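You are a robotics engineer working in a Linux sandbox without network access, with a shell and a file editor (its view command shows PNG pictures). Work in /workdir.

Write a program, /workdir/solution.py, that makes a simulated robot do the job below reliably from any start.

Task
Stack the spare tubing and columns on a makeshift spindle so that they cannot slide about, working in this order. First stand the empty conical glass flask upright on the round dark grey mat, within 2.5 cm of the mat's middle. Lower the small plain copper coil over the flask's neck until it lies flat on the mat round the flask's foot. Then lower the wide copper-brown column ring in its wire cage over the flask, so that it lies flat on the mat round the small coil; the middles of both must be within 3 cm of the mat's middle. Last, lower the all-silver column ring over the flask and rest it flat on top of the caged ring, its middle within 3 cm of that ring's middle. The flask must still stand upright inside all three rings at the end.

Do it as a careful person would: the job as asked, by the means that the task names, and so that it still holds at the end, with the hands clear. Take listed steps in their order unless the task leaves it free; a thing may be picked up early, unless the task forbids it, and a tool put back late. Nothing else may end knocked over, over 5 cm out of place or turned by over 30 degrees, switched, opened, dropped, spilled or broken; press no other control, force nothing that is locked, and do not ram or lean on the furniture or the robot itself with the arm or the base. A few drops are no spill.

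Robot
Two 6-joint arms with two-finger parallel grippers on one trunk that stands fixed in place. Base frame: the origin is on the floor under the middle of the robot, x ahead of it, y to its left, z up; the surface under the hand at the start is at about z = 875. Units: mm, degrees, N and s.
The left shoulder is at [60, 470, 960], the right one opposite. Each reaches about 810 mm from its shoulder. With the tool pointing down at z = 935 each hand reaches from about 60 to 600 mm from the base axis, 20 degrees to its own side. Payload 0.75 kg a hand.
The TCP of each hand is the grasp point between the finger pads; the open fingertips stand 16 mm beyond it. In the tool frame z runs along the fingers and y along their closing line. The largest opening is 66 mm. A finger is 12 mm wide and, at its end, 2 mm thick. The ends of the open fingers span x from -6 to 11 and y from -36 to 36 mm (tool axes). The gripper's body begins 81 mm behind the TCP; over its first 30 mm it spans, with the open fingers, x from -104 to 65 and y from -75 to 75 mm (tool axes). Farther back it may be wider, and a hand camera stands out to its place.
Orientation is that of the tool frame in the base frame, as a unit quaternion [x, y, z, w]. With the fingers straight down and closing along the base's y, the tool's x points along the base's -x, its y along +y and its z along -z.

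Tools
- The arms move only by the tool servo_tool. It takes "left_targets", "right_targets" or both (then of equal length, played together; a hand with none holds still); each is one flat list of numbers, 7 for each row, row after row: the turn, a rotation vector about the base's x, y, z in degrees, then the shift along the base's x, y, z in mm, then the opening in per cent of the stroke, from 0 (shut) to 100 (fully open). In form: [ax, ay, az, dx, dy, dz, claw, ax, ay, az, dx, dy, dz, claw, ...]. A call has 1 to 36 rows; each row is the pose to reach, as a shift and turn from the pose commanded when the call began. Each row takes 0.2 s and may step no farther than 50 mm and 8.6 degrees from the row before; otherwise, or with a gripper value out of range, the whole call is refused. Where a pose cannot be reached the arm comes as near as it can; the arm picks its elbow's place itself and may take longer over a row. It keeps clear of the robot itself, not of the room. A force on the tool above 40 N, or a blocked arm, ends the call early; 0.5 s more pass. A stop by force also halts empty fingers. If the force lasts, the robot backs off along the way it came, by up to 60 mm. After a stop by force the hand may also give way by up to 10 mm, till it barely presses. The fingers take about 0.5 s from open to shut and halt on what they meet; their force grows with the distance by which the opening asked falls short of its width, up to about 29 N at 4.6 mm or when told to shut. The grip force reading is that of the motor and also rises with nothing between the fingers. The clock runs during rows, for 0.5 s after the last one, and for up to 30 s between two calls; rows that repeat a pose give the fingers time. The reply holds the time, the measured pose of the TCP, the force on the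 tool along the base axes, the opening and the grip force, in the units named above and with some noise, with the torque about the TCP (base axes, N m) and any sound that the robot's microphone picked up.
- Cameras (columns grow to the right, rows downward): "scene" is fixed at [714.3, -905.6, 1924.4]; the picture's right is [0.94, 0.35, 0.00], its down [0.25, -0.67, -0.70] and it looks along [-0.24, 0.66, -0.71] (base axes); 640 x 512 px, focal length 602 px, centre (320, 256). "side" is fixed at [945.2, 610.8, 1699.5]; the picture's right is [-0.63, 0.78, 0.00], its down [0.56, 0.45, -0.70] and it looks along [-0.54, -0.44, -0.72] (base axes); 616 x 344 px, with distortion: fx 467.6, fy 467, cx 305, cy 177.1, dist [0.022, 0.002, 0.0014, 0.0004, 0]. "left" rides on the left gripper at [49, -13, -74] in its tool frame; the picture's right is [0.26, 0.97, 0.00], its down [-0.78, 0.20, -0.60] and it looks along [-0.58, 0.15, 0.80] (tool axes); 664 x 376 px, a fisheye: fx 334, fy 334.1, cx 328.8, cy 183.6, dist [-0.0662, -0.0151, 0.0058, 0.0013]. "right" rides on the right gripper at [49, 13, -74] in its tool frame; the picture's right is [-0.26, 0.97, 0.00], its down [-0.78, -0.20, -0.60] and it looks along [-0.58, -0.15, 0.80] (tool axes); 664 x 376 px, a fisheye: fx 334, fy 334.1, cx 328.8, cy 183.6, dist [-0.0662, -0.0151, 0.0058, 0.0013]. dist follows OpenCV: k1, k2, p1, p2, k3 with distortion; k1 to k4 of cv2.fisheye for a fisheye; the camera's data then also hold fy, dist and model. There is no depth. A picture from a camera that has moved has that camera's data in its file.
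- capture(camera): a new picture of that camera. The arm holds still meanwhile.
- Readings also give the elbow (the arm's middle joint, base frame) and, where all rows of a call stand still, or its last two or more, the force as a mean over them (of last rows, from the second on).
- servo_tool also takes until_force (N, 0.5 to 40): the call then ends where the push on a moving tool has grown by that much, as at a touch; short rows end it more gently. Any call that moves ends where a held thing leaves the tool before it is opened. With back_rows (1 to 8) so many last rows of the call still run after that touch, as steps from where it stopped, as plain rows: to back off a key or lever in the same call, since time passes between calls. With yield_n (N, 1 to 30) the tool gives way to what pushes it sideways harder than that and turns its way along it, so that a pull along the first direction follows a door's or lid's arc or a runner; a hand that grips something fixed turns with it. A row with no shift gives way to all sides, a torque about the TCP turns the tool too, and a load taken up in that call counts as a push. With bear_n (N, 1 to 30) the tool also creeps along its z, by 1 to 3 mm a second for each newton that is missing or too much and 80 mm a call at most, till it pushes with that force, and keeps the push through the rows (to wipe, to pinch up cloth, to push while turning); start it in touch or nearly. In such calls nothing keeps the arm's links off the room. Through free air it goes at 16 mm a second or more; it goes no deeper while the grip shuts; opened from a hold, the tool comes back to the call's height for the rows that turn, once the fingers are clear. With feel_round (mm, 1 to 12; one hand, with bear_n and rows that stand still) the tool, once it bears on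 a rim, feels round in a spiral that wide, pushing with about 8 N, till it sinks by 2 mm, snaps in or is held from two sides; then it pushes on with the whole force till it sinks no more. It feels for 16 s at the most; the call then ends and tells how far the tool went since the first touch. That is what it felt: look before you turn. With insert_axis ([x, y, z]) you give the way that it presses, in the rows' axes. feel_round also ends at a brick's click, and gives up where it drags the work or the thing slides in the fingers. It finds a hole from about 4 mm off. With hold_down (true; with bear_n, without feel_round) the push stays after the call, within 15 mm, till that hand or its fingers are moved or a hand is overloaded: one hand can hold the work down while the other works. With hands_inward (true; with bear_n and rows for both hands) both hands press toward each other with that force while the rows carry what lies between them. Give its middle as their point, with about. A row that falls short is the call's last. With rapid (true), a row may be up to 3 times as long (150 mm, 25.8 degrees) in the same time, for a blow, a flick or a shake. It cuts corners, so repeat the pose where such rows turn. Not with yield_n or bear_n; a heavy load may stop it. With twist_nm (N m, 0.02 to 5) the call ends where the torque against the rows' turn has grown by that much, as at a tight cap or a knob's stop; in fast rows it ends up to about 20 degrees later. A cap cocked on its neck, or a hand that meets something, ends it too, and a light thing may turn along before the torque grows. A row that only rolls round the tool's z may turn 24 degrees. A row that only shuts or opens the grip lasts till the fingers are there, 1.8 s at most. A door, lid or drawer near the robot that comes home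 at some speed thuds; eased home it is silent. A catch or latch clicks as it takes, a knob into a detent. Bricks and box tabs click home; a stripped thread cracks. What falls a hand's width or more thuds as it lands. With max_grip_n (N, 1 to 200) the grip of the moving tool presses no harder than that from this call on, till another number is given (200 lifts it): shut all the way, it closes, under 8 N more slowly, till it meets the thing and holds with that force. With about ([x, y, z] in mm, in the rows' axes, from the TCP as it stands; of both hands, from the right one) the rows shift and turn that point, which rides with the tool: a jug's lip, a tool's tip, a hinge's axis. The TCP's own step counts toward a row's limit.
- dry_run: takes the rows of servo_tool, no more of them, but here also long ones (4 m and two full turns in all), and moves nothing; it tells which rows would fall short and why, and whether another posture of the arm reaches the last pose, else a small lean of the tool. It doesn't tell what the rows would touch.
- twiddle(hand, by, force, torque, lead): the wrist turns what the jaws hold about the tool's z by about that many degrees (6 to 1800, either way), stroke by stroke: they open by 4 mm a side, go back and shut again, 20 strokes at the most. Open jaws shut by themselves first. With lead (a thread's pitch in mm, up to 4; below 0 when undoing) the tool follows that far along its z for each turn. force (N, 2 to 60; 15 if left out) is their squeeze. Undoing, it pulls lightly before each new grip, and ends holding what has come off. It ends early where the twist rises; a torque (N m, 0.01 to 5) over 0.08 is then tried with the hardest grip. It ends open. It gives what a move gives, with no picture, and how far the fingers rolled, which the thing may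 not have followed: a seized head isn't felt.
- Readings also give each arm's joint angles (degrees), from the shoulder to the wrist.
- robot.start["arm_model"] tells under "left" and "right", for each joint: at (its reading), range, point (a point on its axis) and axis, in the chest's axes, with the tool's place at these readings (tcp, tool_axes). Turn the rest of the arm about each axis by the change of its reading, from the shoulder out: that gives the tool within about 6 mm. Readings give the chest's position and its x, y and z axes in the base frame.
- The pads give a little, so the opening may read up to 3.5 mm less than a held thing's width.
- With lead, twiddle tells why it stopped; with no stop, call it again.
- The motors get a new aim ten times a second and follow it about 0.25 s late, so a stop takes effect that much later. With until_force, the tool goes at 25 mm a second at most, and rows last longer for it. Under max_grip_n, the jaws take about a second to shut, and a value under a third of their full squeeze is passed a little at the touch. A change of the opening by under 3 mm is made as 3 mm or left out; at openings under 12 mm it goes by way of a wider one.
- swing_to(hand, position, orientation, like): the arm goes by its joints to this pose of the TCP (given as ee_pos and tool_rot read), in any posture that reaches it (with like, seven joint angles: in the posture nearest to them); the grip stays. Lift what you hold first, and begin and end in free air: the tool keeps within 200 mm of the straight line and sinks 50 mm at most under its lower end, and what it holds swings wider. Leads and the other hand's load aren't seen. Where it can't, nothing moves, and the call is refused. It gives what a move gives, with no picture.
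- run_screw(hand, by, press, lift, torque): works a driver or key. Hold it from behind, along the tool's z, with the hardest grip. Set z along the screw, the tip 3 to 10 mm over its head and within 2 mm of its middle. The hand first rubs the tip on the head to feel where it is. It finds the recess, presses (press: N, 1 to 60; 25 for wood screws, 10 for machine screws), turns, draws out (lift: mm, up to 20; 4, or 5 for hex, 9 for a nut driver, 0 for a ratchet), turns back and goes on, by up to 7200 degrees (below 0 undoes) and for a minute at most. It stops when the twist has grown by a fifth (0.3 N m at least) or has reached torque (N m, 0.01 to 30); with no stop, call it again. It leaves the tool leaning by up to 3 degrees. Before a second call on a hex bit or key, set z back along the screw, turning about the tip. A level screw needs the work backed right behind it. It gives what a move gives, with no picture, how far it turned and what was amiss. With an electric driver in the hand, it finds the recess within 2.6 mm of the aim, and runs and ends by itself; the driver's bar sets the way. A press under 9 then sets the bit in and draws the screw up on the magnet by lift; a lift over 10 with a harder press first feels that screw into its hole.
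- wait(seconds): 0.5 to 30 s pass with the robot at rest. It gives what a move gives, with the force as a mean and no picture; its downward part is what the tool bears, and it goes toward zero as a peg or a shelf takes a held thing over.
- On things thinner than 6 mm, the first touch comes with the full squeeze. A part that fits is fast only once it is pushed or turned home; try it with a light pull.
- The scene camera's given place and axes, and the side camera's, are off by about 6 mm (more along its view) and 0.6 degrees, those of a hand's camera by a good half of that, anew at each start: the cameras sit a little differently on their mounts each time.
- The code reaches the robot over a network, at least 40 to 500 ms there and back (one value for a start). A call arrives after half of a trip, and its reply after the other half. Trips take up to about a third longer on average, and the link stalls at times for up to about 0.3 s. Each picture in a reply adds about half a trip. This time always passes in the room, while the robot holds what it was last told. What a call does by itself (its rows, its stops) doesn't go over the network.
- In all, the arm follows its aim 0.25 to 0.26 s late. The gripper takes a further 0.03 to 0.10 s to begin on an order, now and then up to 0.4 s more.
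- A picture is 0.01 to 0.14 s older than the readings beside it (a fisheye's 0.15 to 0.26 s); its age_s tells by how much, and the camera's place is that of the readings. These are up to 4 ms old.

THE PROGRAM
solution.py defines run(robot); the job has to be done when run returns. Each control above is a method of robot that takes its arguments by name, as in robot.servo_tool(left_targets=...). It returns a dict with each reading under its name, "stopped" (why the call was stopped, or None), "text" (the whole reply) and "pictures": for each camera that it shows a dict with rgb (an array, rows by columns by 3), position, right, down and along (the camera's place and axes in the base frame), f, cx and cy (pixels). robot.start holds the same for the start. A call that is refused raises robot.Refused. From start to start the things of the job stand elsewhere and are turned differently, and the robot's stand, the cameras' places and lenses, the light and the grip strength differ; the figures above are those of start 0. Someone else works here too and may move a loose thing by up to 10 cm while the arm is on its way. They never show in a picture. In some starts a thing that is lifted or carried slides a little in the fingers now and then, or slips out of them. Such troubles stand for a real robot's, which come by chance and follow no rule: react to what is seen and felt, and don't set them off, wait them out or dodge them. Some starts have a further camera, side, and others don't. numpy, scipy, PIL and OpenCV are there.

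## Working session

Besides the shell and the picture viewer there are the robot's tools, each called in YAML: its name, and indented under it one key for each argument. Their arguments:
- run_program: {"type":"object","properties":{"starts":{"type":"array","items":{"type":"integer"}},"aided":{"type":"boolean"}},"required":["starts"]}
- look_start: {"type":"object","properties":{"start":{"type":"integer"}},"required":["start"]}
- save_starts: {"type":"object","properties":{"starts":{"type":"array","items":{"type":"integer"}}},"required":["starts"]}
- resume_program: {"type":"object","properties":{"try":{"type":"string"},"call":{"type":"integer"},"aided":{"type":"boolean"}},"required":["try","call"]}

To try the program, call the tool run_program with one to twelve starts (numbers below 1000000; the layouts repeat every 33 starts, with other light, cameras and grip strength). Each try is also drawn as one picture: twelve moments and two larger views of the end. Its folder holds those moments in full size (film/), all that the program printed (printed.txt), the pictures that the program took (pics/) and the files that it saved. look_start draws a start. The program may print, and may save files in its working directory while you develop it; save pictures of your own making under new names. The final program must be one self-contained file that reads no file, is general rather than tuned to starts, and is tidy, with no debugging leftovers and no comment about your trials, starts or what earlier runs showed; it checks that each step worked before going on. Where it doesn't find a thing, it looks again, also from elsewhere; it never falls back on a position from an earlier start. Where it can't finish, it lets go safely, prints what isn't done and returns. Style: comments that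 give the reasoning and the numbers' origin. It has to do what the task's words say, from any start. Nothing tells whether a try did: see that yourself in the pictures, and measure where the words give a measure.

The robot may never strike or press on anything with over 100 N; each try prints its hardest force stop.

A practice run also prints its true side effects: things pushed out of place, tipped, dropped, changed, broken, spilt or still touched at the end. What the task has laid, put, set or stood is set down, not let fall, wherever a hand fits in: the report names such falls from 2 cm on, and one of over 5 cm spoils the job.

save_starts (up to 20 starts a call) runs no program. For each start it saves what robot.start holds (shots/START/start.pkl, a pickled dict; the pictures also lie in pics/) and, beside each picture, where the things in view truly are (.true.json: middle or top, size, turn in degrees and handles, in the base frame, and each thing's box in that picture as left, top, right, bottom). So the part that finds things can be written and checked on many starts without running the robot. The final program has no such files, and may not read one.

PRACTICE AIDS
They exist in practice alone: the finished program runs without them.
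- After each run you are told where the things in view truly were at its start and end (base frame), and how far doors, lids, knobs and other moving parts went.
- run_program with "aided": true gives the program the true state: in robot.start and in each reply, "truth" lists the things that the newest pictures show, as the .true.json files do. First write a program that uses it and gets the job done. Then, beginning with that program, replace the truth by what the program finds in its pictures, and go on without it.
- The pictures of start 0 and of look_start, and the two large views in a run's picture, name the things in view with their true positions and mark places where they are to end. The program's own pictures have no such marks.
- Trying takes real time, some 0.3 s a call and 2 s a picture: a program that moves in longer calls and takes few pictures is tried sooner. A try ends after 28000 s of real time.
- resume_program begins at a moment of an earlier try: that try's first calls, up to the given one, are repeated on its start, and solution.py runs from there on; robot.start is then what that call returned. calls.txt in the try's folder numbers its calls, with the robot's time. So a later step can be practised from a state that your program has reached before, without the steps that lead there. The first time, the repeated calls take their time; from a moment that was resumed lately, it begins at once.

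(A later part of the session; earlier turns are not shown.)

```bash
    if name == "cage":  # two wire hoops on top, two below where the winding does not hide them
        parts = band_edges("copper", (74, 82.5), (4, 30), 0, eye, (0.5, 0.5), 31)
        for radius, side in ((71.4, -1), (85, 1)):
            points, tangents = hoop(radius, 1.2)
            shows = side * facing(points, tangents) > 0.15
            parts += [("wire", *hoop(radius, 33.3), 1), ("wire", points[shows], tangents[shows], 0.6)]
        return parts
    heights = 5 + 6.15 * np.arange(4)  # the silver ring's turns, told apart only from near and aside
    parts = band_edges("bright", (79.7,), heights, 1.4, eye, (1, 1))
    for z in heights:
        points, tangents = hoop(79.7, z)
        shows = np.abs(facing(points, tangents)) > np.maximum(0.5, np.linalg.norm(eye - points, axis=1) / 500)
        parts.append(("wire", points[shows], tangents[shows], 0.5))
    return parts


class Probes:
    """A thing's outline as sample points in one view, good for poses near the given one."""

    def __init__(self, view, name, place, axes):
        self.view, self.groups = view, []
        points, weights, normals = [], [], []
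        for cue, part, tangents, weight in outline(name, (view.origin - place) @ axes):
            world, along = place + part @ axes.T, tangents @ axes.T
            normal = unit(view.project(world + along) - view.project(world - along))[:, ::-1] * [1, -1]
            way = np.round(np.arctan2(normal[:, 1], normal[:, 0]) * 8 / np.pi).astype(int) % CUES[cue][3]
            scale = view.focal[0] / np.linalg.norm(world - view.origin, axis=1) / PIXELS_PER_MM
            levels = np.clip(np.round(2 * np.log2(scale)), 0, 4).astype(int)
            self.groups += [(cue, level, len(weights) + np.flatnonzero(levels == level), way[levels == level])
                            for level in set(levels.tolist())]
            points.append(part)
            normals.append(normal * 2 ** (levels[:, None] / 2))
            weights += [weight] * len(part)
        self.points, self.normals = np.vstack(points), np.float32(np.vstack(normals))
        self.weights = np.float32(weights) / np.float32(sum(weights))

    def pixels(self, places, axes):
        return self.view.project(places[..., None, :] + self.points @ np.swapaxes(axes, -1, -2))

    def read(self, pixels, blur):
        values = np.empty(pixels.shape[:2], np.float32)
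        for cue, level, index, way in self.groups:
            maps = self.view.edges(cue, level, blur)
            _, rows, cols = maps.shape
            u = (pixels[:, index, 0] + 0.5) * (cols / self.view.cols) - 0.5
            v = np.clip((pixels[:, index, 1] + 0.5) * (rows / self.view.rows) - 0.5, 0, rows - 1)
            values[:, index] = cv2.remap(maps.reshape(-1, cols), u, v + np.float32(way * rows), cv2.INTER_LINEAR)
        return values

    def score(self, places, axes, blur):
        return self.read(self.pixels(places, axes), blur) @ self.weights

    def seen(self, place, axes):
        visible = cv2.remap(self.view.visible, self.pixels(place, axes)[None], None, cv2.INTER_NEAREST)
        return float(visible[0] @ self.weights)


def doubt(lever, tip, swing=0.0, shift=1.0, slide=0.0, spin=0.0):
    """How far a guessed pose may be off, as a matrix from six unit normals to shift and turn.

    The thing may tip and swing (degrees) about a pivot from which it lies at `lever`, shift any
    way, slide level (mm) and spin about its own axis.  All are standard deviations.
    """
    causes = np.zeros((6, 9))
    causes[:3, :3] = np.cross(np.diag(np.radians([tip, tip, swing])), lever).T
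    causes[3:5, :2] = np.eye(2) * tip
    causes[:3, 3:6] = np.diag([np.hypot(shift, slide)] * 2 + [shift])
    causes[3:, 6:] = np.diag([0.05, 0.05, spin + 0.05])
    return np.linalg.cholesky(causes @ causes.T)


def fit(view, name, guess, spread, tries=1500):
    """The pose near the guess at which the outline lies best on the picture's edges."""
    def poses(z):
        x = z @ spread.T
        return guess.place + x[:, :3], turn(x[:, 3:] * [1, 1, 0]) @ guess.axes @ turn(x[:, 3:] * [0, 0, 1])

    # Parallel wires make many near misses, so many starts are drawn and the best followed together.
    z = np.random.default_rng(0).normal(0, 1.2, (tries, 6))
    z[0] = 0
    probes = Probes(view, name, guess.place, guess.axes)
    z = z[np.argsort(-probes.score(*poses(z), 3))[:max(6, tries // 40)]]
    for reaches, keep in (((4, 3, 3, 2, 2, 2, 1.5, 1.5, 1.5, 1, 1, 1), 6),
                          ((2, 1.5, 1.5, 1, 1, 1, 1, 1, 0.75, 0.75, 0.75), 1)):
        places, axes = poses(z[0] + 0.1 * np.eye(7, 6, -1))
        probes = Probes(view, name, places[0], axes[0])
        pixels = probes.pixels(places, axes)
        slopes = np.sum((pixels[1:] - pixels[0]) * probes.normals, 2) / np.sum(probes.normals ** 2, 1) / 0.1
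        for reach in reaches:
            # Each probe is pulled across its edge to what lies within reach; least squares does the rest.
            steps = np.linspace(-2 * reach, 2 * reach, int(4 * reach) + 1, dtype=np.float32)
            pixels = probes.pixels(*poses(z)) + steps[:, None, None, None] * probes.normals
            pull = probes.read(pixels.reshape(-1, *pixels.shape[2:]), None).reshape(pixels.shape[:3]) ** 3
            pull *= np.exp(-0.5 * (steps / reach) ** 2)[:, None, None]
            total = pull.sum(0)
            offset = np.tensordot(steps, pull, 1) / (total + 1e-6)
            weight = total / (total + 0.15) * probes.weights * 600 / reach ** 2
            stiffness = (slopes * weight[:, None]) @ slopes.T + np.eye(6)
            z = z + 1.6 * np.linalg.solve(stiffness, ((weight * offset) @ slopes.T - z)[..., None])[..., 0]
        z = z[np.argsort(0.0005 * np.sum(z * z, 1) - probes.score(*poses(z), 0))[:keep]]
    places, axes = poses(z)
    probes = Probes(view, name, places[0], axes[0])
    seen = probes.seen(places[0], axes[0])
    return Pose(places[0], axes[0], float(probes.score(places, axes, 0)[0]) / max(seen, 0.2), seen)


def search(view, name, area, z, count):
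    """The likeliest places of a thing that lies flat at height z within an area, best first."""
    distance = np.linalg.norm(at_height(area.mean(0), z) - view.origin)
    step = max(3.0, 1.8 * distance / view.focal[0])  # under two pixels
    n = max(8, int(0.12 * distance / step))  # the outline hardly changes over a tile this wide
    offsets = (np.arange(n) - (n - 1) / 2) * step
    tile = np.array([(x, y, 0) for x in offsets for y in offsets])
    places, spins, scores = [], [], []
    for x in np.arange(area[0, 0], area[1, 0], n * step) + n * step / 2:
        for y in np.arange(area[0, 1], area[1, 1], n * step) + n * step / 2:
            for spin in range(0, 180, 30) if name == "mat" else (0,):
                middle, axes = np.array([x, y, z]), about_z(spin)
                places.append(middle + tile)
                spins += [spin] * len(tile)
                scores.append(Probes(view, name, middle, axes).score(middle + tile, axes, 2))
    places, scores = np.vstack(places), np.concatenate(scores)
    best = []
    for _ in range(count):
        i = np.argmax(scores)
        best.append(Pose(places[i], about_z(spins[i])))
        scores[apart(places, places[i]) < 20] = -1
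    return best


# -------------------------------------------------------------------------------------- arms

UPPER_ARM, FOREARM, WRIST = 305.8, 300.0, 199.7  # link lengths, from the arm model
SHOULDER_OFFSET = 11.2  # the upper arm's slant at a shoulder reading of 0
FRICTION = np.array([0.1, 0.85, 0.35, 0.1, 0.1, 0.1])  # each joint stops this far short of its aim
FINGERS_DOWN = np.diag([-1.0, 1.0, -1.0])
STROKE = 66.0

# Corners of one finger in tool axes, y counted from its pad, as the hand's camera shows it.
FINGER = np.array([(x, y, z) for z, xs, ys in ((17, (-4, 10), (-1, 3)), (-25, (-22, 20), (2, 24)),
                                               (-45, (-32, 31), (4, 31)), (-58, (-32, 31), (5, 31)),
                                               (-75, (-24, 24), (6, 31))) for x in xs for y in ys], float)
# What sticks out of the open hand: fingertips, finger roots, the rail's ends and the two cameras.
HAND = np.array([(x, side * y, z) for side in (1, -1) for x, y, z in (
    (0, 26, 16), (-30, 55, -45), (30, 55, -45), (-20, 83, -81), (20, 83, -81),
    (-104, 25, -81), (-60, 25, -81), (65, 30, -74))], float)


class Arm:
    """One arm.  Its orientations are the true ones, as far as its camera has told them."""

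    def __init__(self, robot, side):
        self.robot, self.side = robot, side
        self.sign = 1 if side == "left" else -1
        self.shoulder = np.array([60.0, 470.0 * self.sign, 960.0])
        self.skew = np.eye(3)  # from the hand's orientation as read to the true one, in tool axes
        self.last_way = np.zeros(6)  # the way each joint last turned
        self.opening = STROKE
        self.take_readings(robot.start)

    def take_readings(self, reply):
        self.place = np.array(reply[self.side + "_ee_pos"], float)
        self.read_axes = Rotation.from_quat(reply[self.side + "_tool_rot"]).as_matrix()
        self.width = reply[self.side + "_width"]
        self.push = reply[self.side + "_force"][2]

    @property
    def axes(self):
        return self.read_axes @ self.skew

    def stretch(self, place, axes):
        """Distance from the shoulder to the wrist."""
        return np.linalg.norm(place - WRIST * (axes @ self.skew.T)[:, 2] - self.shoulder)

    def joints(self, place, axes):
        axes = axes @ self.skew.T
        wrist = place - WRIST * axes[:, 2] - self.shoulder
        cosine = (wrist @ wrist - UPPER_ARM ** 2 - FOREARM ** 2) / (2 * UPPER_ARM * FOREARM)
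        bend = np.arccos(np.clip(cosine, -1, 1))
        slant = (np.arctan2(np.hypot(*wrist[:2]), wrist[2])
                 - np.arctan2(FOREARM * np.sin(bend), UPPER_ARM + FOREARM * np.cos(bend)))
        arm = np.degrees([np.arctan2(wrist[1], wrist[0]), slant, bend])
        m = (about_z(arm[0]) @ about_y(arm[1] + arm[2])).T @ axes
        return np.append(arm, np.degrees([np.arctan2(m[1, 2], m[0, 2]), np.arccos(np.clip(m[2, 2], -1, 1)),
                                          np.arctan2(m[2, 1], -m[2, 0])]))

    def reading_at(self, q):
        upper = about_z(q[0]) @ about_y(q[1])
        fore = upper @ about_y(q[2])
        axes = fore @ about_z(q[3]) @ about_y(q[4]) @ about_z(q[5])
        return self.shoulder + UPPER_ARM * upper[:, 2] + FOREARM * fore[:, 2] + WRIST * axes[:, 2], axes

    def servo(self, rows, **options):
        reply = self.robot.servo_tool(**{self.side + "_targets": np.ravel(rows).tolist()}, **options)
        self.take_readings(reply)
        if reply["stopped"]:
            self.last_way = np.zeros(6)
            raise Setback(f"the {self.side} arm was stopped: {reply['stopped']}")

    def follow(self, path):
        """Go through poses.  Each joint's aim leads by its friction, so that it arrives."""
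        last = self.joints(self.place, self.axes)
        origin, origin_axes = self.reading_at(last + FRICTION * self.last_way)
        rows = []
        for place, axes in path:
            q = self.joints(place, axes)
            turns = np.abs(q - last) > 0.12
            self.last_way, last = np.where(turns, np.sign(q - last), self.last_way), np.where(turns, q, last)
            aim, aim_axes = self.reading_at(q + FRICTION * self.last_way)
            rows.append([*turn_vector(aim_axes @ origin_axes.T), *(aim - origin), 100 * self.opening / STROKE])
        self.servo(rows + rows[-1:])  # the repeated row lets the hand come to rest for a picture

    def move(self, place, axes=None, step=25, carried=np.zeros(3)):
        """Go straight to a pose; `carried` (tool axes) is the point that keeps to the line."""
        axes = self.axes if axes is None else axes
        start, start_axes = self.place + self.axes @ carried, self.axes
        # Turn about the vertical the way round that keeps the hand's last joint within its range.
        change = self.joints(place, axes) - self.joints(self.place, start_axes)
        wanted = change[0] - change[5]
        yaw = np.degrees(np.arctan2(*axes[1::-1, 1]) - np.arctan2(*start_axes[1::-1, 1]))
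        yaw += 360 * np.round((wanted - yaw) / 360)
        rest = turn_vector(about_z(-yaw) @ axes @ start_axes.T)
        shift = place + axes @ carried - start
        angle = np.hypot(yaw, np.linalg.norm(rest))
        length = np.linalg.norm(shift) + np.radians(angle) * np.linalg.norm(carried)
        count = int(max(length / step, angle / 6)) + 1
        path = []
        for share in np.arange(1, count + 1) / count:
            turned = about_z(share * yaw) @ turn(share * rest) @ start_axes
            path.append((start + share * shift - turned @ carried, turned))
        for first in range(0, count, 25):
            self.follow(path[first:first + 25])

    def settle(self, place, axes, step=25, carried=np.zeros(3)):
        """Move, and make up for what the soft joints leave undone."""
        for _ in range(3):
            self.move(place, axes, step, carried)
            miss = np.linalg.norm(self.place - place)
            if miss < 2.5:
                return
            if self.place[2] - place[2] > 8 and self.push > 20:
                break
        if miss > 8:
            raise Setback(f"the {self.side} hand stays {miss:.0f} mm short of its aim")

    def rise(self, z, step=25):
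        if self.place[2] < z - 5:
            self.move(at_height(self.place, z), step=step)

    def grip(self, opening, squeeze=200):
        self.opening = opening
        self.servo([[0, 0, 0, 0, 0, 0, 100 * opening / STROKE]] * 3, max_grip_n=squeeze)

    def look(self):
        view = View(self.robot.capture(camera=self.side)["pictures"][self.side])
        view.rotate(self.axes @ self.read_axes.T, self.place)
        for side in (1, -1):
            view.hide(self.place + ((FINGER + [0, self.width / 2, 0]) * [1, side, 1]) @ self.axes.T)
        return view

    def level_by(self, view, pose):
        """Take the tilt of a thing that lies flat as the hand's own error, and correct both."""
        fix = turn(between(pose.axes[:, 2], UP))
        self.skew = self.read_axes.T @ fix @ self.axes
        view.rotate(fix, self.place)
        return pose.moved(self.place - fix @ self.place, fix)

    def usual_hold(self, name):
        """Pose of a thing in the tool frame when it is held as intended.

        The pads' middle line lies at x = 2.  A ring lies on the side away from the hand's camera,
        which leaves the camera a free view of it.
        """
        kind = KINDS[name]
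        axes = (FINGERS_DOWN @ about_y(kind.lean)).T
        pinched = np.array([2, self.sign * kind.wall, kind.grip_depth])
        return Pose(pinched - kind.grip_height * axes[:, 2], axes)

    def strain(self, place, axes, limit):
        """Cost of a pose: low in the middle of the arm's range, infinite outside it."""
        stretch, q = self.stretch(place, axes), self.joints(place, axes)
        if stretch > limit or abs(q[5]) > 165 or abs(q[3]) > 80 or not 15 < q[4] < 110:
            return np.inf
        return ((max(stretch - 470, 0) / 80) ** 2 + (max(350 - stretch, 0) / 60) ** 2
                + (max(abs(q[5]) - 130, 0) / 50) ** 2)


def hand_pose(hold, place, azimuth):
    """Pose of the hand at which a thing with this hold stands level at a place."""
    axes = about_z(azimuth) @ FINGERS_DOWN @ turn(between(hold.axes[:, 2], -UP))
    return place - axes @ hold.place, axes


# --------------------------------------------------------------------------------------- job

GOOD_MATCH = 0.22  # a thing's own outline scores 0.3 to 0.6, clutter under 0.2
FULL_STRETCH = 598  # of 606 mm; a plan made from afar keeps 15 mm more in hand
OVER_LIP = BENCH + 3 + 106 + 15  # a ring's underside on its way over the flask


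def found(pose):
    return pose.match > GOOD_MATCH and pose.seen > 0.2


class Job:
    def __init__(self, robot):
        self.robot = robot
        self.arms = [Arm(robot, "left"), Arm(robot, "right")]
        self.things = {}  # name: where it was last seen
        self.done = []
        self.held = None  # (arm, name, pose in the tool frame)

    # ------------------------------------------------------------------------------ finding

    def survey(self, names):
        """Find things roughly with the fixed cameras."""
        views = [View(self.robot.capture(camera=camera)["pictures"][camera])
                 for camera in ("scene", "side") if camera in self.robot.start["pictures"]]
        for name in names:
            self.things.pop(name, None)
            spread = doubt(UP, 0, shift=1, slide=4, spin=10 * (name == "mat"))
            hits = [fit(view, name, guess, spread, 100)
                    for view in views for guess in search(view, name, BENCH_AREA, BENCH, 4)]
            hits = [hit for hit in hits if self.could_be(name, hit)]
            if hits:  # a place that both cameras agree on, within their errors, counts twice
                best = max(hits, key=lambda a: a.evidence + max(
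                    (b.evidence for b in hits if b is not a and apart(a.place, b.place) < 40), default=0) / 2)
                if best.evidence > 0.12:
                    self.things[name] = best

    def could_be(self, name, pose):
        """The cage's wires look somewhat like the silver ring, so that one is not sought there."""
        return name != "silver" or "cage" not in self.things or apart(pose.place, self.things["cage"].place) > 40

    def refind(self, view, name, guess, tip=2.5, slide=6.0, shift=4.0):
        """Fit a thing that should lie flat near a guess; `tip` is the doubt in the camera's aim."""
        spread = doubt(guess.place - view.origin, tip, shift=shift, slide=slide, spin=12 * (name == "mat"))
        return fit(view, name, guess, spread)

    def find_near(self, view, name, guess, within=130):
        """The same, where the thing may have been pushed aside since."""
        pose = self.refind(view, name, guess, slide=10)
        if pose.match < 1.5 * GOOD_MATCH or pose.seen < 0.35:
            area = guess.place[:2] + np.array([[-within], [within]])
            others = [self.refind(view, name, hit) for hit in search(view, name, area, guess.place[2], 3)]
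            pose = max([pose] + [p for p in others if self.could_be(name, p)], key=lambda p: p.evidence)
        return pose

    # ----------------------------------------------------------------------------- planning

    def plan(self, arm, name, hold, place, top, limit=FULL_STRETCH):
        """(cost, azimuth) of the best way to hold a thing from a place up to underside height `top`."""
        roll = arm.joints(arm.place, arm.axes)[5]
        others = [(pose.place, KINDS[other]) for other, pose in self.things.items()
                  if other not in (name, "mat") and apart(pose.place, place) > 30]
        options = []
        for azimuth in range(0, 360, 5):
            low, axes = hand_pose(hold, place, azimuth)
            cost = arm.strain(low, axes, limit) + arm.strain(low + (top - place[2]) * UP, axes, limit)
            cost += abs(arm.joints(low, axes)[5] - roll) / 200
            points = low + HAND @ axes.T
            for middle, kind in others:
                beside = kind.radius + 30 - apart(points, middle)
                above = middle[2] + kind.height + 25 - points[:, 2]
                cost += (max(np.minimum(beside, above).max(), 0) / 10) ** 2
            # Racks and the press stand behind the things, so the hand keeps to the robot's side.
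            cost += (max(points[:, 0].max() - place[0] - 30, 0) / 30) ** 2
            options.append((cost, azimuth))
        return min(options)

    def cost(self, arm, name, place, top=None):
        top = place[2] + 60 if top is None else top
        return self.plan(arm, name, arm.usual_hold(name), place, top, FULL_STRETCH - 15)[0]

    def stack_cost(self, arm, name):
        place = at_height(self.things["mat"].place, BENCH + RESTS_AT[name])
        return self.cost(arm, name, place, None if name == "flask" else OVER_LIP)

    def relay_place(self, name, giver, taker):
        """A free spot beside the mat that both arms reach, on the way that the thing has to go."""
        mat, start, radius = self.things["mat"].place, self.things[name].place, KINDS[name].radius
        # The bench is known to be there, and clear of clutter, as far as the things themselves reach.
        near = min(pose.place[0] - KINDS[n].radius for n, pose in self.things.items())
        far = mat[0] + KINDS["mat"].radius
        options = []
        for distance in np.array([100, 120, 140]) + radius:
            for angle in range(-50, 51, 10):
                place = at_height(mat + distance * about_z(angle) @ unit(at_height(start - mat, 0)), BENCH)
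                if near < place[0] - radius and place[0] + radius < far and all(
                        apart(pose.place, place) > KINDS[n].radius + radius + 20
                        for n, pose in self.things.items() if n not in (name, "mat")):
                    options.append((self.cost(giver, name, place) + self.cost(taker, name, place), *place))
        if not options or not np.isfinite(min(options)[0]):
            raise Setback(f"there is no free spot where the hands could pass the {KINDS[name].label} on")
        return np.array(min(options)[1:])

    # ------------------------------------------------------------------------------- moving

    def park(self, arm):
        """Fold an arm in front of its shoulder, out of the other's way and the cameras' view."""
        place = arm.shoulder + [260, 0, 140]
        if np.linalg.norm(arm.place - place) > 60:
            arm.rise(TRAVEL)
            arm.move(place, about_z(-60 * arm.sign) @ FINGERS_DOWN, step=35)

    def pick(self, arm, name):
        kind, hold = KINDS[name], arm.usual_hold(name)
        pose = self.things[name]
        arm.rise(TRAVEL)
        arm.opening = kind.opening
        for _ in range(4):
            cost, azimuth = self.plan(arm, name, hold, pose.place, pose.place[2] + 60)
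            if not np.isfinite(cost):
                raise Setback(f"the {kind.label} is out of the {arm.side} hand's reach")
            target, axes = hand_pose(hold, pose.place, azimuth)
            arm.move(self.within_reach(arm, at_height(target, TRAVEL), axes), axes, step=35)
            aimed = pose.place
            pose = self.sight(arm, name, pose)
            if apart(pose.place, aimed) > 40:
                continue
            # Look again just above it and once more with the fingers round it: it may have been moved.
            for height in (45, 0):
                aimed = pose.place
                target, axes = hand_pose(hold, aimed + height * UP, azimuth)
                arm.settle(target, axes, step=25 if height else 12)
                pose = self.sight(arm, name, pose)
                if apart(pose.place, aimed) > 12:
                    arm.rise(TRAVEL)
                    break
            else:
                break
        else:
            raise Setback(f"the {kind.label} is not where it was seen a moment before")
        target, axes = hand_pose(hold, pose.place, azimuth)
        if np.linalg.norm(target - arm.place) > 3:
            arm.settle(target, axes)
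        self.held = (arm, name, pose.within(arm.place, arm.axes))
        arm.grip(0, kind.squeeze)
        arm.move(arm.place + 25 * UP, step=10)
        self.check_hold(arm.look())

    @staticmethod
    def within_reach(arm, place, axes):
        """This place, drawn toward the shoulder as far as the arm needs."""
        while arm.stretch(place, axes) > FULL_STRETCH - 8 and apart(place, arm.shoulder) > 100:
            place = place + 5 * unit(at_height(arm.shoulder - place, 0))
        return place

    def sight(self, arm, name, guess):
        """Measure a thing that lies below the hand."""
        view = arm.look()
        pose = self.find_near(view, name, guess)
        if not found(pose):
            self.things.pop(name, None)
            raise Setback(f"the {KINDS[name].label} is not under the hand")
        self.things[name] = arm.level_by(view, pose)
        return self.things[name]

    def check_hold(self, view):
        """Measure how the held thing sits in the fingers now, and blank it out of the view."""
        arm, name, hold = self.held
        kind = KINDS[name]
        guess = hold.moved(arm.place, arm.axes)
        pose = fit(view, name, guess, doubt(guess.place - arm.place, 4, swing=6, shift=3))
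        if arm.width < kind.width - 5 or not found(pose):
            self.held = None
            self.things.pop(name, None)
            raise Setback(f"the {kind.label} is not in the fingers")
        self.held = (arm, name, pose.within(arm.place, arm.axes))
        if kind.wall:
            wall = np.array([hoop(kind.wall + r, z, 24)[0] for r in (-7, 10) for z in (0, kind.height + 1)])
            for i in range(24):
                view.hide(pose.place + wall[:, [i - 1, i]].reshape(-1, 3) @ pose.axes.T)
        return pose

    def carry(self, place, azimuth, step=25):
        """Take the held thing straight to a place, level."""
        arm, _, hold = self.held
        arm.settle(*hand_pose(hold, place, azimuth), step, hold.place)

    def set_down(self, place, azimuth):
        """Lower the held thing from just above a place until it is borne, and let go."""
        arm, name, hold = self.held
        self.carry(place + 8 * UP, azimuth, step=10)
        target, axes = hand_pose(hold, place, azimuth)
        free = None
        for _ in range(7):
            z = arm.place[2]
            arm.move(at_height(target, z - 4), axes)
            # Friction shows in the force, but alike from one step down to the next.
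            if free is not None and (z - arm.place[2] < 1.2 or arm.push > free + 5):
                break
            free = arm.push if free is None else free
        self.things[name] = hold.moved(arm.place, arm.axes)
        arm.grip(arm.width + (20 if name == "flask" else 10), KINDS[name].squeeze)
        self.held = None
        arm.move(arm.place + 45 * UP, step=12)
        arm.move(self.within_reach(arm, at_height(arm.place, TRAVEL + RESTS_AT[name]), arm.axes))

    def relay(self, place):
        arm, name, hold = self.held
        azimuth = self.plan(arm, name, hold, place, place[2] + 60)[1]
        arm.move(arm.place + 25 * UP)
        self.carry(place + 45 * UP, azimuth)
        self.check_hold(arm.look())
        self.set_down(place, azimuth)

    def aim(self, name):
        """Measure the held thing and the place where it belongs, in one picture."""
        arm = self.held[0]
        view = arm.look()
        self.check_hold(view)
        anchor = "mat" if name == "flask" else "flask"
        pose = self.find_near(view, anchor, self.things[anchor])
        if not found(pose):
            raise Setback(f"the {KINDS[anchor].label} is not under the hand")
        self.things[anchor] = pose = arm.level_by(view, pose)
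        if name == "flask":
            return pose.place + 3 * UP
        if name == "coil":
            # The coil has 16 mm of play round the foot; half of it goes to the finger inside.
            return pose.place + 8 * unit(at_height(arm.place - pose.place, 0))
        below = ORDER[ORDER.index(name) - 1]
        ring = self.refind(view, below, Pose(pose.place, np.eye(3)), tip=0.7, slide=7, shift=1.5)
        if not found(ring):
            raise Setback(f"the {KINDS[below].label} is not round the flask")
        self.things[below] = ring
        return at_height(ring.place, pose.place[2] + RESTS_AT[name] - 3)

    def stack(self):
        arm, name, hold = self.held
        place = at_height(self.things["mat" if name == "flask" else "flask"].place, BENCH + RESTS_AT[name])
        top = BENCH + 40 if name == "flask" else OVER_LIP
        cost, azimuth = self.plan(arm, name, hold, place, top)
        if not np.isfinite(cost):
            raise Setback(f"the mat is out of the {arm.side} hand's reach")
        now = hold.moved(arm.place, arm.axes).place
        arm.move(self.within_reach(arm, arm.place + (top - now[2]) * UP, arm.axes))
        self.carry(at_height(place, top), azimuth)
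        for _ in range(4):
            aimed, place = place, self.aim(name)
            self.carry(at_height(place, top), azimuth)
            if apart(place, aimed) < 12:
                break
        if name != "flask":  # once more with the ring round the neck, where there is still much room
            self.carry(at_height(place, BENCH + 60), azimuth, step=15)
            place = self.aim(name)
            self.carry(at_height(place, BENCH + 60), azimuth)
        self.set_down(place, azimuth)

    def inspect(self, arm, name):
        """Check from above that the thing lies as the task asks."""
        view = arm.look()
        flask = self.refind(view, "flask", self.things["flask"], tip=2)
        self.things["flask"] = flask = arm.level_by(view, flask)
        for other in ("mat",) + ORDER[1:ORDER.index(name) + 1]:
            rest = RESTS_AT.get(other, 0) - 3
            guess = Pose(flask.place + rest * UP, self.things[other].axes if other == "mat" else np.eye(3))
            self.things[other] = self.refind(view, other, guess, tip=1, slide=8, shift=2)

    def bring(self, name):
        missing = [n for n in ("mat", name) if n not in self.things]
        if missing:
            for arm in self.arms:
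                self.park(arm)
            self.survey(missing)
        for n in missing:
            if n not in self.things:
                raise Setback(f"the {KINDS[n].label} is nowhere to be seen")
        place = self.things[name].place
        fetch = [self.cost(arm, name, place) for arm in self.arms]
        put = [self.stack_cost(arm, name) for arm in self.arms]
        giver = taker = self.arms[int(np.argmin(np.add(fetch, put)))]
        if not np.isfinite(np.add(fetch, put).min()):
            giver, taker = self.arms[int(np.argmin(fetch))], self.arms[int(np.argmin(put))]
        for arm in self.arms:
            if arm is not giver:
                self.park(arm)
        if giver is not taker:
            spot = self.relay_place(name, giver, taker)
            self.pick(giver, name)
            self.relay(spot)
            self.park(giver)
        self.pick(taker, name)
        self.stack()
        self.inspect(taker, name)
        self.done.append(name)


def run(robot):
    job = Job(robot)
    for arm in reversed(job.arms):
        job.park(arm)
    job.survey(("mat",) + ORDER)
    for name in ORDER:
        try:
            job.bring(name)
        except Setback as why:
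            print(why)
            return
    for arm in job.arms:
        job.park(arm)
EOF
cat > dev/wrap.py <<'EOF'
"""dev harness: runs dev/sol.py with logging"""
import sys,pickle,time,os,traceback; sys.path.insert(0,'/workdir/dev')
import numpy as np, cv2
import sol
np.set_printoptions(suppress=True,linewidth=220,precision=1)
NM={'flask':'conical flask','mat':'mouse mat','coil':'tubing coil','cage':'capillary column','silver':'packed column'}
LOG=None;truth={};state={'n':0,'clock':0}
def log(*a): print(*a,file=LOG,flush=True)
def where():
    f=sys._getframe(2);n=[]
    while f:
        if f.f_code.co_filename.endswith('sol.py') and f.f_code.co_name[0]!='<' and f.f_code.co_name not in('run','bring','servo','follow','attempt'): n.append(f.f_code.co_name)
        f=f.f_back
    return '/'.join(n[::-1])
class Proxy:
    def __init__(s,r): s._r=r;s.start=r.start;s.Refused=r.Refused;s.note(r.start)
    def note(s,r):
        for t in r.get('truth',[]):
            for k,v in NM.items():
                if t['name']==v: truth[k]=t
    def __getattr__(s,k):
        f=getattr(s._r,k)
        def g(**kw):
            r=f(**kw);s.note(r);state['n']+=1
            if k=='capture':
                p=r['pictures'][kw['camera']];p['_id']=state['n']
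            else:
                side='left' if 'left_targets' in kw or kw.get('hand')=='left' else 'right'
                extra=' '.join(f"{n}:{','.join(str(int(x)) for x in t['centre'][:2])},{int(t['foot_top_z'][0])},t{t['tilt']}" for n,t in truth.items() if n in('flask',state.get('name')))
                log(f"#{state['n']} {r['clock']:.0f}s {where()} {side[0]} n{len(kw.get(side+'_targets',[]))//7}",np.array(r[side+'_ee_pos']),'F',np.array(r[side+'_force']),'w',r[side+'_width'],r[side+'_grasp_force'],'q',np.array(r[side+'_joint angles'])[[0,1,3,4,5,6]].round().astype(int),r['stopped'] or '',extra, [l for l in r['text'].split('\n') if 'sound' in l.lower() or 'thud' in l.lower() or 'short' in l] or '')
            return r
        return g
def draw(view,name,pose,im,col=None,S=1.5):
    for kind,P,T,wt in sol.outline(name,(view.origin-pose.place)@pose.axes):
        for u in view.project(pose.place+P@pose.axes.T):
            if np.abs(u).max()<3000: cv2.circle(im,tuple(((u+0.5)*S*4-2).astype(int).tolist()),4,col or (0,255,0),-1,cv2.LINE_AA,2)
FITS=[]
def install():
    vi=sol.View.__init__
    def init(s,p): vi(s,p);s.pic=p;s.im=None
    sol.View.__init__=init
    f0=sol.fit
    def fit(view,name,guess,spread,*a,**k):
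        t0=time.time();r=f0(view,name,guess,spread,*a,**k)
        if view.fisheye:
            tr=''
            if name in truth:
                t=truth[name];tr=f"true-off {r.place-np.array(t['centre'])+[0,0,t['size'][2]/2]} t{t['tilt']}"
            log(f"   fit#{view.pic.get('_id')} {where()} {name} {r.place} d{r.place-guess.place} tilt {sol.between(sol.UP,r.axes[:,2])[:2]} m {r.match:.2f} s {r.seen:.2f} {tr}")
            if view.im is None: view.im=cv2.resize(view.pic['rgb'][:,:,::-1],None,fx=1.5,fy=1.5,interpolation=cv2.INTER_CUBIC)
            draw(view,name,r,view.im,(0,255,0) if r.match>sol.GOOD_MATCH else (0,0,255))
            os.makedirs('ov',exist_ok=True);cv2.imwrite(f"ov/{view.pic.get('_id',0):03d}.jpg",view.im)
            FITS.append(dict(id=view.pic.get('_id'),pic=view.pic,origin=view.origin,axes=view.axes,visible=np.packbits(view.visible>0),name=name,guess=(guess.place,guess.axes),spread=spread,res=(r.place,r.axes,r.match,r.seen),truth=dict(truth),where=where()))
        return r
    sol.fit=fit
    p0=sol.Job.pick
    def pick(s,arm,name,*a,**k): state['name']=name; return p0(s,arm,name,*a,**k)
    sol.Job.pick=pick
    s0=sol.Job.survey
    def survey(s,*a,**k):
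        r=s0(s,*a,**k);log('survey',{n:(p.place[:2].round().tolist(),round(p.evidence,2)) for n,p in s.things.items()});return r
    sol.Job.survey=survey
    e0=sol.Setback.__init__
    def e(s,*a): log('!!',where(),*a);e0(s,*a)
    sol.Setback.__init__=e
def run(robot):
    global LOG
    LOG=open('log.txt','w');install()
    try: sol.run(Proxy(robot))
    except Exception: log(traceback.format_exc()); raise
    finally: pickle.dump(FITS,open('fits.pkl','wb'))
EOF
cat > dev/plan1.py <<'EOF'
import sys; sys.path.insert(0,'dev')
from base import truth,start
from sol import *
from wrap import NM
class R: pass
for s in range(33):
    r=R();r.start=start(s);T=truth(s);j=Job(r)
    j.things={k:Pose(at_height(T[v]['centre'],BENCH),np.eye(3)) for k,v in NM.items()}
    for a in j.arms: a.place=a.shoulder+[260,0,140];a.read_axes=about_z(-60*a.sign)@FINGERS_DOWN
    mat=j.things['mat'].place;line=f"{s:2d} mat {mat[:2]} D{apart(mat,j.arms[0].shoulder):.0f}"
    for n in ORDER:
        p=j.things[n].place
        f=[j.cost(a,n,p) for a in j.arms];put=[j.stack_cost(a,n) for a in j.arms];i=int(np.argmin(f));a=j.arms[i]
        az=j.plan(a,n,a.usual_hold(n),p,p[2]+60)[1]
        line+=f" | {n} {a.side[0]} {f[i]:.1f}@{az} "
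        if np.isfinite(put[i]):
            line+=f"{put[i]:.1f}@{j.plan(a,n,a.usual_hold(n),mat+3*UP,920 if n=='flask' else OVER_LIP)[1]}"
        else:
            try: sp=j.relay_place(n,a,j.arms[1-i]);b=j.arms[1-i];line+=f"RELAY {(sp-mat)[:2].round()} {j.cost(a,n,sp):.1f} {j.cost(b,n,sp):.1f}@{j.plan(b,n,b.usual_hold(n),sp,935)[1]} {put[1-i]:.1f}"
            except Setback: line+='FAIL'
        j.things[n]=Pose(mat+RESTS_AT[n]*UP,np.eye(3))
    print(line)
EOF
python dev/plan1.py
```

```text
 0 mat [442. -16.] D618 | flask l 0.2@190 1.2@150 | coil l 0.0@220 1.8@165 | cage l 0.1@290 1.4@170 | silver r 0.0@110 0.8@185
 1 mat [390.   0.] D574 | flask l 0.1@210 0.4@150 | coil l 0.0@220 0.6@165 | cage l 0.0@265 0.5@175 | silver r 0.0@120 0.5@185
 2 mat [377. -18.] D582 | flask l 0.2@200 0.5@145 | coil l 0.0@220 0.8@165 | cage l 0.3@300 0.6@170 | silver r 0.1@100 0.3@180
 3 mat [424. -54.] D638 | flask l 0.1@215 1.9@145 | coil l 0.0@220 2.7@165 | cage l 0.0@270 2.2@170 | silver r 0.0@115 0.3@175
 4 mat [ 427. -125.] D699 | flask l 0.4@165 RELAY [-64. 114.] 0.4 0.3@205 0.2 | coil l 0.0@220 RELAY [-61. 143.] 0.2 0.4@190 0.1 | cage l 0.1@260 RELAY [-12. 187.] 0.1 2.1@175 0.1 | silver r 0.0@90 0.1@145
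 5 mat [ 426. -145.] D716 | flask l 0.3@165 RELAY [-114.  127.] 0.3 0.2@195 0.1 | coil l 0.0@215 RELAY [-99. 119.] 0.3 0.1@165 0.1 | cage l 0.0@260 RELAY [  7. 187.] 0.2 2.0@170 0.1 | silver r 0.0@95 0.1@135
 6 mat [404. -15.] D595 | flask l 0.1@205 0.7@145 | coil l 0.0@225 1.0@165 | cage l 0.1@265 0.8@170 | silver r 0.2@70 0.4@185
 7 mat [433. -40.] D632 | flask l 0.2@190 1.7@145 | coil l 0.0@225 2.4@165 | cage l 0.0@250 1.9@170 | silver r 0.2@85 0.4@180
 8 mat [413. -63.] D639 | flask l 0.3@175 2.0@140 | coil l 0.1@215 2.8@165 | cage l 0.0@260 2.3@170 | silver r 0.0@100 0.2@165
 9 mat [350. -75.] D617 | flask l 0.2@195 1.2@140 | coil l 0.0@225 1.9@160 | cage l 0.1@275 1.5@170 | silver r 0.0@95 0.1@150
10 mat [390.   0.] D574 | flask l 0.1@200 0.4@150 | coil l 0.0@220 0.6@165 | cage l 0.2@300 0.5@175 | silver r 0.0@125 0.5@185
11 mat [390.   0.] D574 | flask l 0.2@200 0.4@150 | coil l 0.1@240 0.6@165 | cage l 0.3@300 0.5@175 | silver r 0.0@130 0.5@185
12 mat [428.  -6.] D602 | flask l 0.2@195 0.8@150 | coil l 0.0@235 1.2@165 | cage l 0.1@285 1.0@170 | silver r 0.0@115 0.8@185
13 mat [350. -42.] D588 | flask l 0.2@190 0.6@140 | coil l 0.0@220 1.0@165 | cage l 0.2@295 0.7@170 | silver r 0.1@90 0.1@165
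14 mat [390. -50.] D616 | flask l 0.3@175 1.2@140 | coil l 0.0@215 1.8@165 | cage l 0.2@285 1.4@170 | silver r 0.1@100 0.2@170
15 mat [ 390. -150.] D702 | flask l 0.5@155 RELAY [-80. 128.] 0.3 0.2@195 0.1 | coil l 0.0@230 RELAY [-50. 168.] 0.2 0.3@190 0.0 | cage l 0.1@275 RELAY [-10. 187.] 0.1 0.7@175 0.0 | silver r 0.3@85 0.0@135
16 mat [390. -50.] D616 | flask l 0.3@170 1.2@140 | coil l 0.0@220 1.8@165 | cage l 0.1@260 1.4@170 | silver r 0.1@75 0.2@170
17 mat [402. -51.] D623 | flask l 0.2@195 1.4@145 | coil l 0.0@220 2.1@165 | cage l 0.4@305 1.6@170 | silver r 0.1@90 0.2@170
18 mat [366. -48.] D602 | flask l 0.3@175 0.8@140 | coil l 0.0@225 1.3@165 | cage l 0.2@290 1.0@170 | silver r 0.0@120 0.1@165
19 mat [397. -23.] D597 | flask l 0.1@225 0.7@145 | coil l 0.1@250 1.1@165 | cage l 0.2@295 0.9@170 | silver r 0.2@65 0.3@180
20 mat [377.   0.] D567 | flask l 0.2@195 0.4@150 | coil l 0.0@225 0.5@165 | cage l 0.3@295 0.4@175 | silver r 0.0@130 0.4@185
21 mat [405. -74.] D644 | flask l 0.2@185 2.2@140 | coil l 0.0@220 3.1@160 | cage l 0.0@245 2.5@170 | silver r 0.2@60 0.2@160
22 mat [ 409. -112.] D679 | flask l 1.1@155 4.1@140 | coil l 0.0@215 RELAY [-74. 136.] 0.1 0.3@190 0.1 | cage l 0.1@275 RELAY [-19. 186.] 0.1 2.1@175 0.1 | silver r 0.1@75 0.1@145
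23 mat [429. -57.] D643 | flask l 0.1@205 2.2@145 | coil l 0.0@220 3.0@165 | cage l 0.0@250 2.5@170 | silver r 0.1@80 0.3@175
24 mat [ 411. -183.] D741 | flask l 0.2@185 RELAY [-112.  129.] 0.4 0.1@180 0.1 | coil l 0.0@215 RELAY [-84. 154.] 0.3 0.1@165 0.0 | cage l 0.1@270 RELAY [ -4. 187.] 0.3 0.5@170 0.0 | silver r 0.4@90 0.0@130
25 mat [390.   0.] D574 | flask l 0.2@185 0.4@150 | coil l 0.0@230 0.6@165 | cage l 0.0@265 0.5@175 | silver r 0.1@110 0.5@185
26 mat [459. -19.] D631 | flask l 0.4@170 1.7@150 | coil l 0.0@235 2.3@165 | cage l 0.1@270 1.9@170 | silver r 0.0@115 1.0@185
27 mat [ 375. -143.] D689 | flask l 0.2@180 RELAY [-79. 129.] 0.2 0.2@195 0.1 | coil l 0.0@220 RELAY [-50. 147.] 0.2 0.2@180 0.0 | cage l 0.1@280 RELAY [  1. 187.] 0.1 1.0@170 0.0 | silver r 0.1@75 0.0@135
28 mat [390.   0.] D574 | flask l 0.2@185 0.4@150 | coil l 0.0@215 0.6@165 | cage l 0.1@275 0.5@175 | silver r 0.1@95 0.5@185
29 mat [ 443. -152.] D730 | flask l 1.6@160 RELAY [-54. 119.] 0.8 0.3@200 0.1 | coil l 0.1@215 RELAY [-65. 141.] 0.4 0.3@185 0.1 | cage l 0.0@240 RELAY [-37. 183.] 0.2 0.8@180 0.1 | silver r 0.1@90 0.1@140
30 mat [328.  -8.] D548 | flask l 0.2@185 0.3@155 | coil l 0.0@220 0.4@170 | cage l 0.0@270 0.3@175 | silver r 0.0@125 0.2@175
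31 mat [ 379. -118.] D669 | flask l 0.4@165 3.5@135 | coil l 0.1@215 RELAY [-58. 144.] 0.1 0.3@185 0.1 | cage l 0.1@280 RELAY [-29. 185.] 0.0 1.0@180 0.0 | silver r 0.3@60 0.0@135
32 mat [406. -14.] D595 | flask l 0.2@200 0.7@145 | coil l 0.0@220 1.1@165 | cage l 0.0@265 0.8@170 | silver r 0.1@100 0.5@185
```

```bash
cd /workdir; cat > solution.py <<'EOF'
import sys; sys.path.insert(0,'/workdir/dev')
from wrap import run
EOF
```

```text
(no output)
```

run_program:
  starts: [0,4]
  aided: true

```text
start 0: the program ran to its end; ended at 83 s after 43 calls; force stops 0; side effects: tubing coil is still touched; picture: runs/007_start0/film.png
truly, at the start (base frame, mm): conical flask middle [512.0, 204.0, 928.0], turned -55.0 degrees; mouse mat middle [442.0, -16.0, 876.0], turned 180.0 degrees; tubing coil middle [324.0, 204.0, 883.0], turned 119.0 degrees; capillary column middle [409.0, 518.0, 892.0], turned 163.0 degrees; packed column middle [437.0, -353.0, 892.0], turned -100.0 degrees; centrifuge tube middle [594.0, 362.0, 938.0], turned -90.0 degrees; centrifuge tube middle [594.0, 258.0, 938.0], turned -90.0 degrees; crimp cap middle [580.0, -80.0, 958.0], turned -90.0 degrees; autosampler vial middle [568.0, 25.0, 896.0], turned -90.0 degrees; crimp cap middle [580.0, -120.0, 958.0], turned -90.0 degrees; headspace vial middle [580.0, -80.0, 918.0], turned -90.0 degrees; centrifuge tube middle [646.0, 362.0, 938.0], turned -90.0 degrees; autosampler vial middle [568.0, 91.0, 896.0], turned -90.0 degrees; tube rack middle [620.0, 310.0, 905.0], turned -90.0 degrees; crimp cap middle [580.0, -160.0, 958.0], turned -90.0 degrees; headspace vial middle [580.0, -120.0, 918.0], turned -90.0 degrees
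truly, at the end (base frame, mm): conical flask middle [440.0, -21.0, 931.0], turned -94.0 degrees; mouse mat middle [442.0, -16.0, 876.0], turned 180.0 degrees; tubing coil middle [443.0, -19.0, 1007.0], turned 65.0 degrees; capillary column middle [409.0, 518.0, 892.0], turned 163.0 degrees; packed column middle [437.0, -353.0, 892.0], turned -100.0 degrees; autosampler vial middle [568.0, 25.0, 896.0], turned -90.0 degrees; crimp cap middle [580.0, -80.0, 958.0], turned -90.0 degrees; autosampler vial middle [568.0, 91.0, 896.0], turned -90.0 degrees; headspace vial middle [580.0, -80.0, 918.0], turned -90.0 degrees; autosampler vial middle [568.0, 135.0, 896.0], turned -90.0 degrees; vial rack middle [590.0, 80.0, 885.0], turned -90.0 degrees; autosampler vial middle [612.0, 25.0, 896.0], turned -90.0 degrees; crimp cap middle [580.0, -120.0, 958.0], turned -90.0 degrees; autosampler vial middle [612.0, 91.0, 896.0], turned -90.0 degrees; headspace vial middle [580.0, -120.0, 918.0], turned -90.0 degrees; autosampler vial middle [612.0, 135.0, 896.0], turned -90.0 degrees
truly, parts that move: crimping ram slides from 0 (shut) to 45 (open) mm: -0 at the start, -0 to -0 on the way, -0 at the end; crimping press lever turns from 0 (shut) to 65 (open) degrees: -0 at the start, -0 to -0 on the way, -0 at the end; vortex mixer speed dial turns from 0 (shut) to 240 (open) degrees: 0 at the start, 0 to 0 on the way, 0 at the end; sample prep upper drawer slides from 0 (shut) to 360 (open) mm: 0 at the start, 0 to 0 on the way, 0 at the end; block heater power switch turns from 0 (shut) to 20 (open) degrees: -0 at the start, -0 to -0 on the way, -0 at the end; sample reader scan key slides from 0 (shut) to 2 (open) mm: -0 at the start, -0 to -0 on the way, -0 at the end
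the flask is not under the hand

start 4: the program ran to its end; ended at 100 s after 65 calls; force stops 0; side effects: none; picture: runs/007_start4/film.png
truly, at the start (base frame, mm): conical flask middle [522.0, 127.0, 928.0], turned 116.0 degrees; mouse mat middle [427.0, -125.0, 876.0], turned -176.0 degrees; tubing coil middle [373.0, 106.0, 883.0], turned 49.0 degrees; capillary column middle [398.0, 343.0, 892.0], turned 116.0 degrees; packed column middle [440.0, -452.0, 892.0], turned -119.0 degrees; centrifuge tube middle [644.0, 158.0, 938.0], turned -90.0 degrees; centrifuge tube middle [644.0, 262.0, 938.0], turned -90.0 degrees; crimp cap middle [630.0, -180.0, 958.0], turned -90.0 degrees; autosampler vial middle [618.0, 35.0, 896.0], turned -90.0 degrees; autosampler vial middle [618.0, -75.0, 896.0], turned -90.0 degrees; crimp cap middle [630.0, -220.0, 958.0], turned -90.0 degrees; headspace vial middle [630.0, -180.0, 918.0], turned -90.0 degrees; tube rack middle [670.0, 210.0, 905.0], turned -90.0 degrees; autosampler vial middle [618.0, -9.0, 896.0], turned -90.0 degrees; crimp cap middle [630.0, -260.0, 958.0], turned -90.0 degrees; headspace vial middle [630.0, -220.0, 918.0], turned -90.0 degrees
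truly, at the end (base frame, mm): conical flask middle [426.0, -124.0, 931.0], turned 93.0 degrees; mouse mat middle [427.0, -125.0, 876.0], turned -176.0 degrees; tubing coil middle [373.0, 106.0, 883.0], turned 49.0 degrees; capillary column middle [398.0, 343.0, 892.0], turned 116.0 degrees; packed column middle [440.0, -452.0, 892.0], turned -119.0 degrees; autosampler vial middle [618.0, 35.0, 896.0], turned -90.0 degrees; autosampler vial middle [618.0, -9.0, 896.0], turned -90.0 degrees; vial rack middle [640.0, -20.0, 885.0], turned -90.0 degrees; autosampler vial middle [618.0, -75.0, 896.0], turned -90.0 degrees; autosampler vial middle [662.0, 35.0, 896.0], turned -90.0 degrees; centrifuge tube middle [644.0, 158.0, 938.0], turned -90.0 degrees; autosampler vial middle [662.0, -9.0, 896.0], turned -90.0 degrees; autosampler vial middle [662.0, -75.0, 896.0], turned -90.0 degrees; tube rack middle [670.0, 210.0, 905.0], turned -90.0 degrees; centrifuge tube middle [696.0, 158.0, 938.0], turned -90.0 degrees; centrifuge tube middle [644.0, 262.0, 938.0], turned -90.0 degrees
truly, parts that move: crimping ram slides from 0 (shut) to 45 (open) mm: -0 at the start, -0 to -0 on the way, -0 at the end; crimping press lever turns from 0 (shut) to 65 (open) degrees: -0 at the start, -0 to -0 on the way, -0 at the end; vortex mixer speed dial turns from 0 (shut) to 240 (open) degrees: 0 at the start, 0 to 0 on the way, 0 at the end; block heater power switch turns from 0 (shut) to 20 (open) degrees: -0 at the start, -0 to -0 on the way, -0 at the end; block heater heat dial turns from 0 (shut) to 270 (open) degrees: 0 at the start, 0 to 0 on the way, 0 at the end; sample prep upper drawer slides from 0 (shut) to 360 (open) mm: 0 at the start, 0 to 0 on the way, 0 at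 the end; vial upper drawer slides from 0 (shut) to 360 (open) mm: 0 at the start, 0 to 0 on the way, 0 at the end
the copper coil is not under the hand
```

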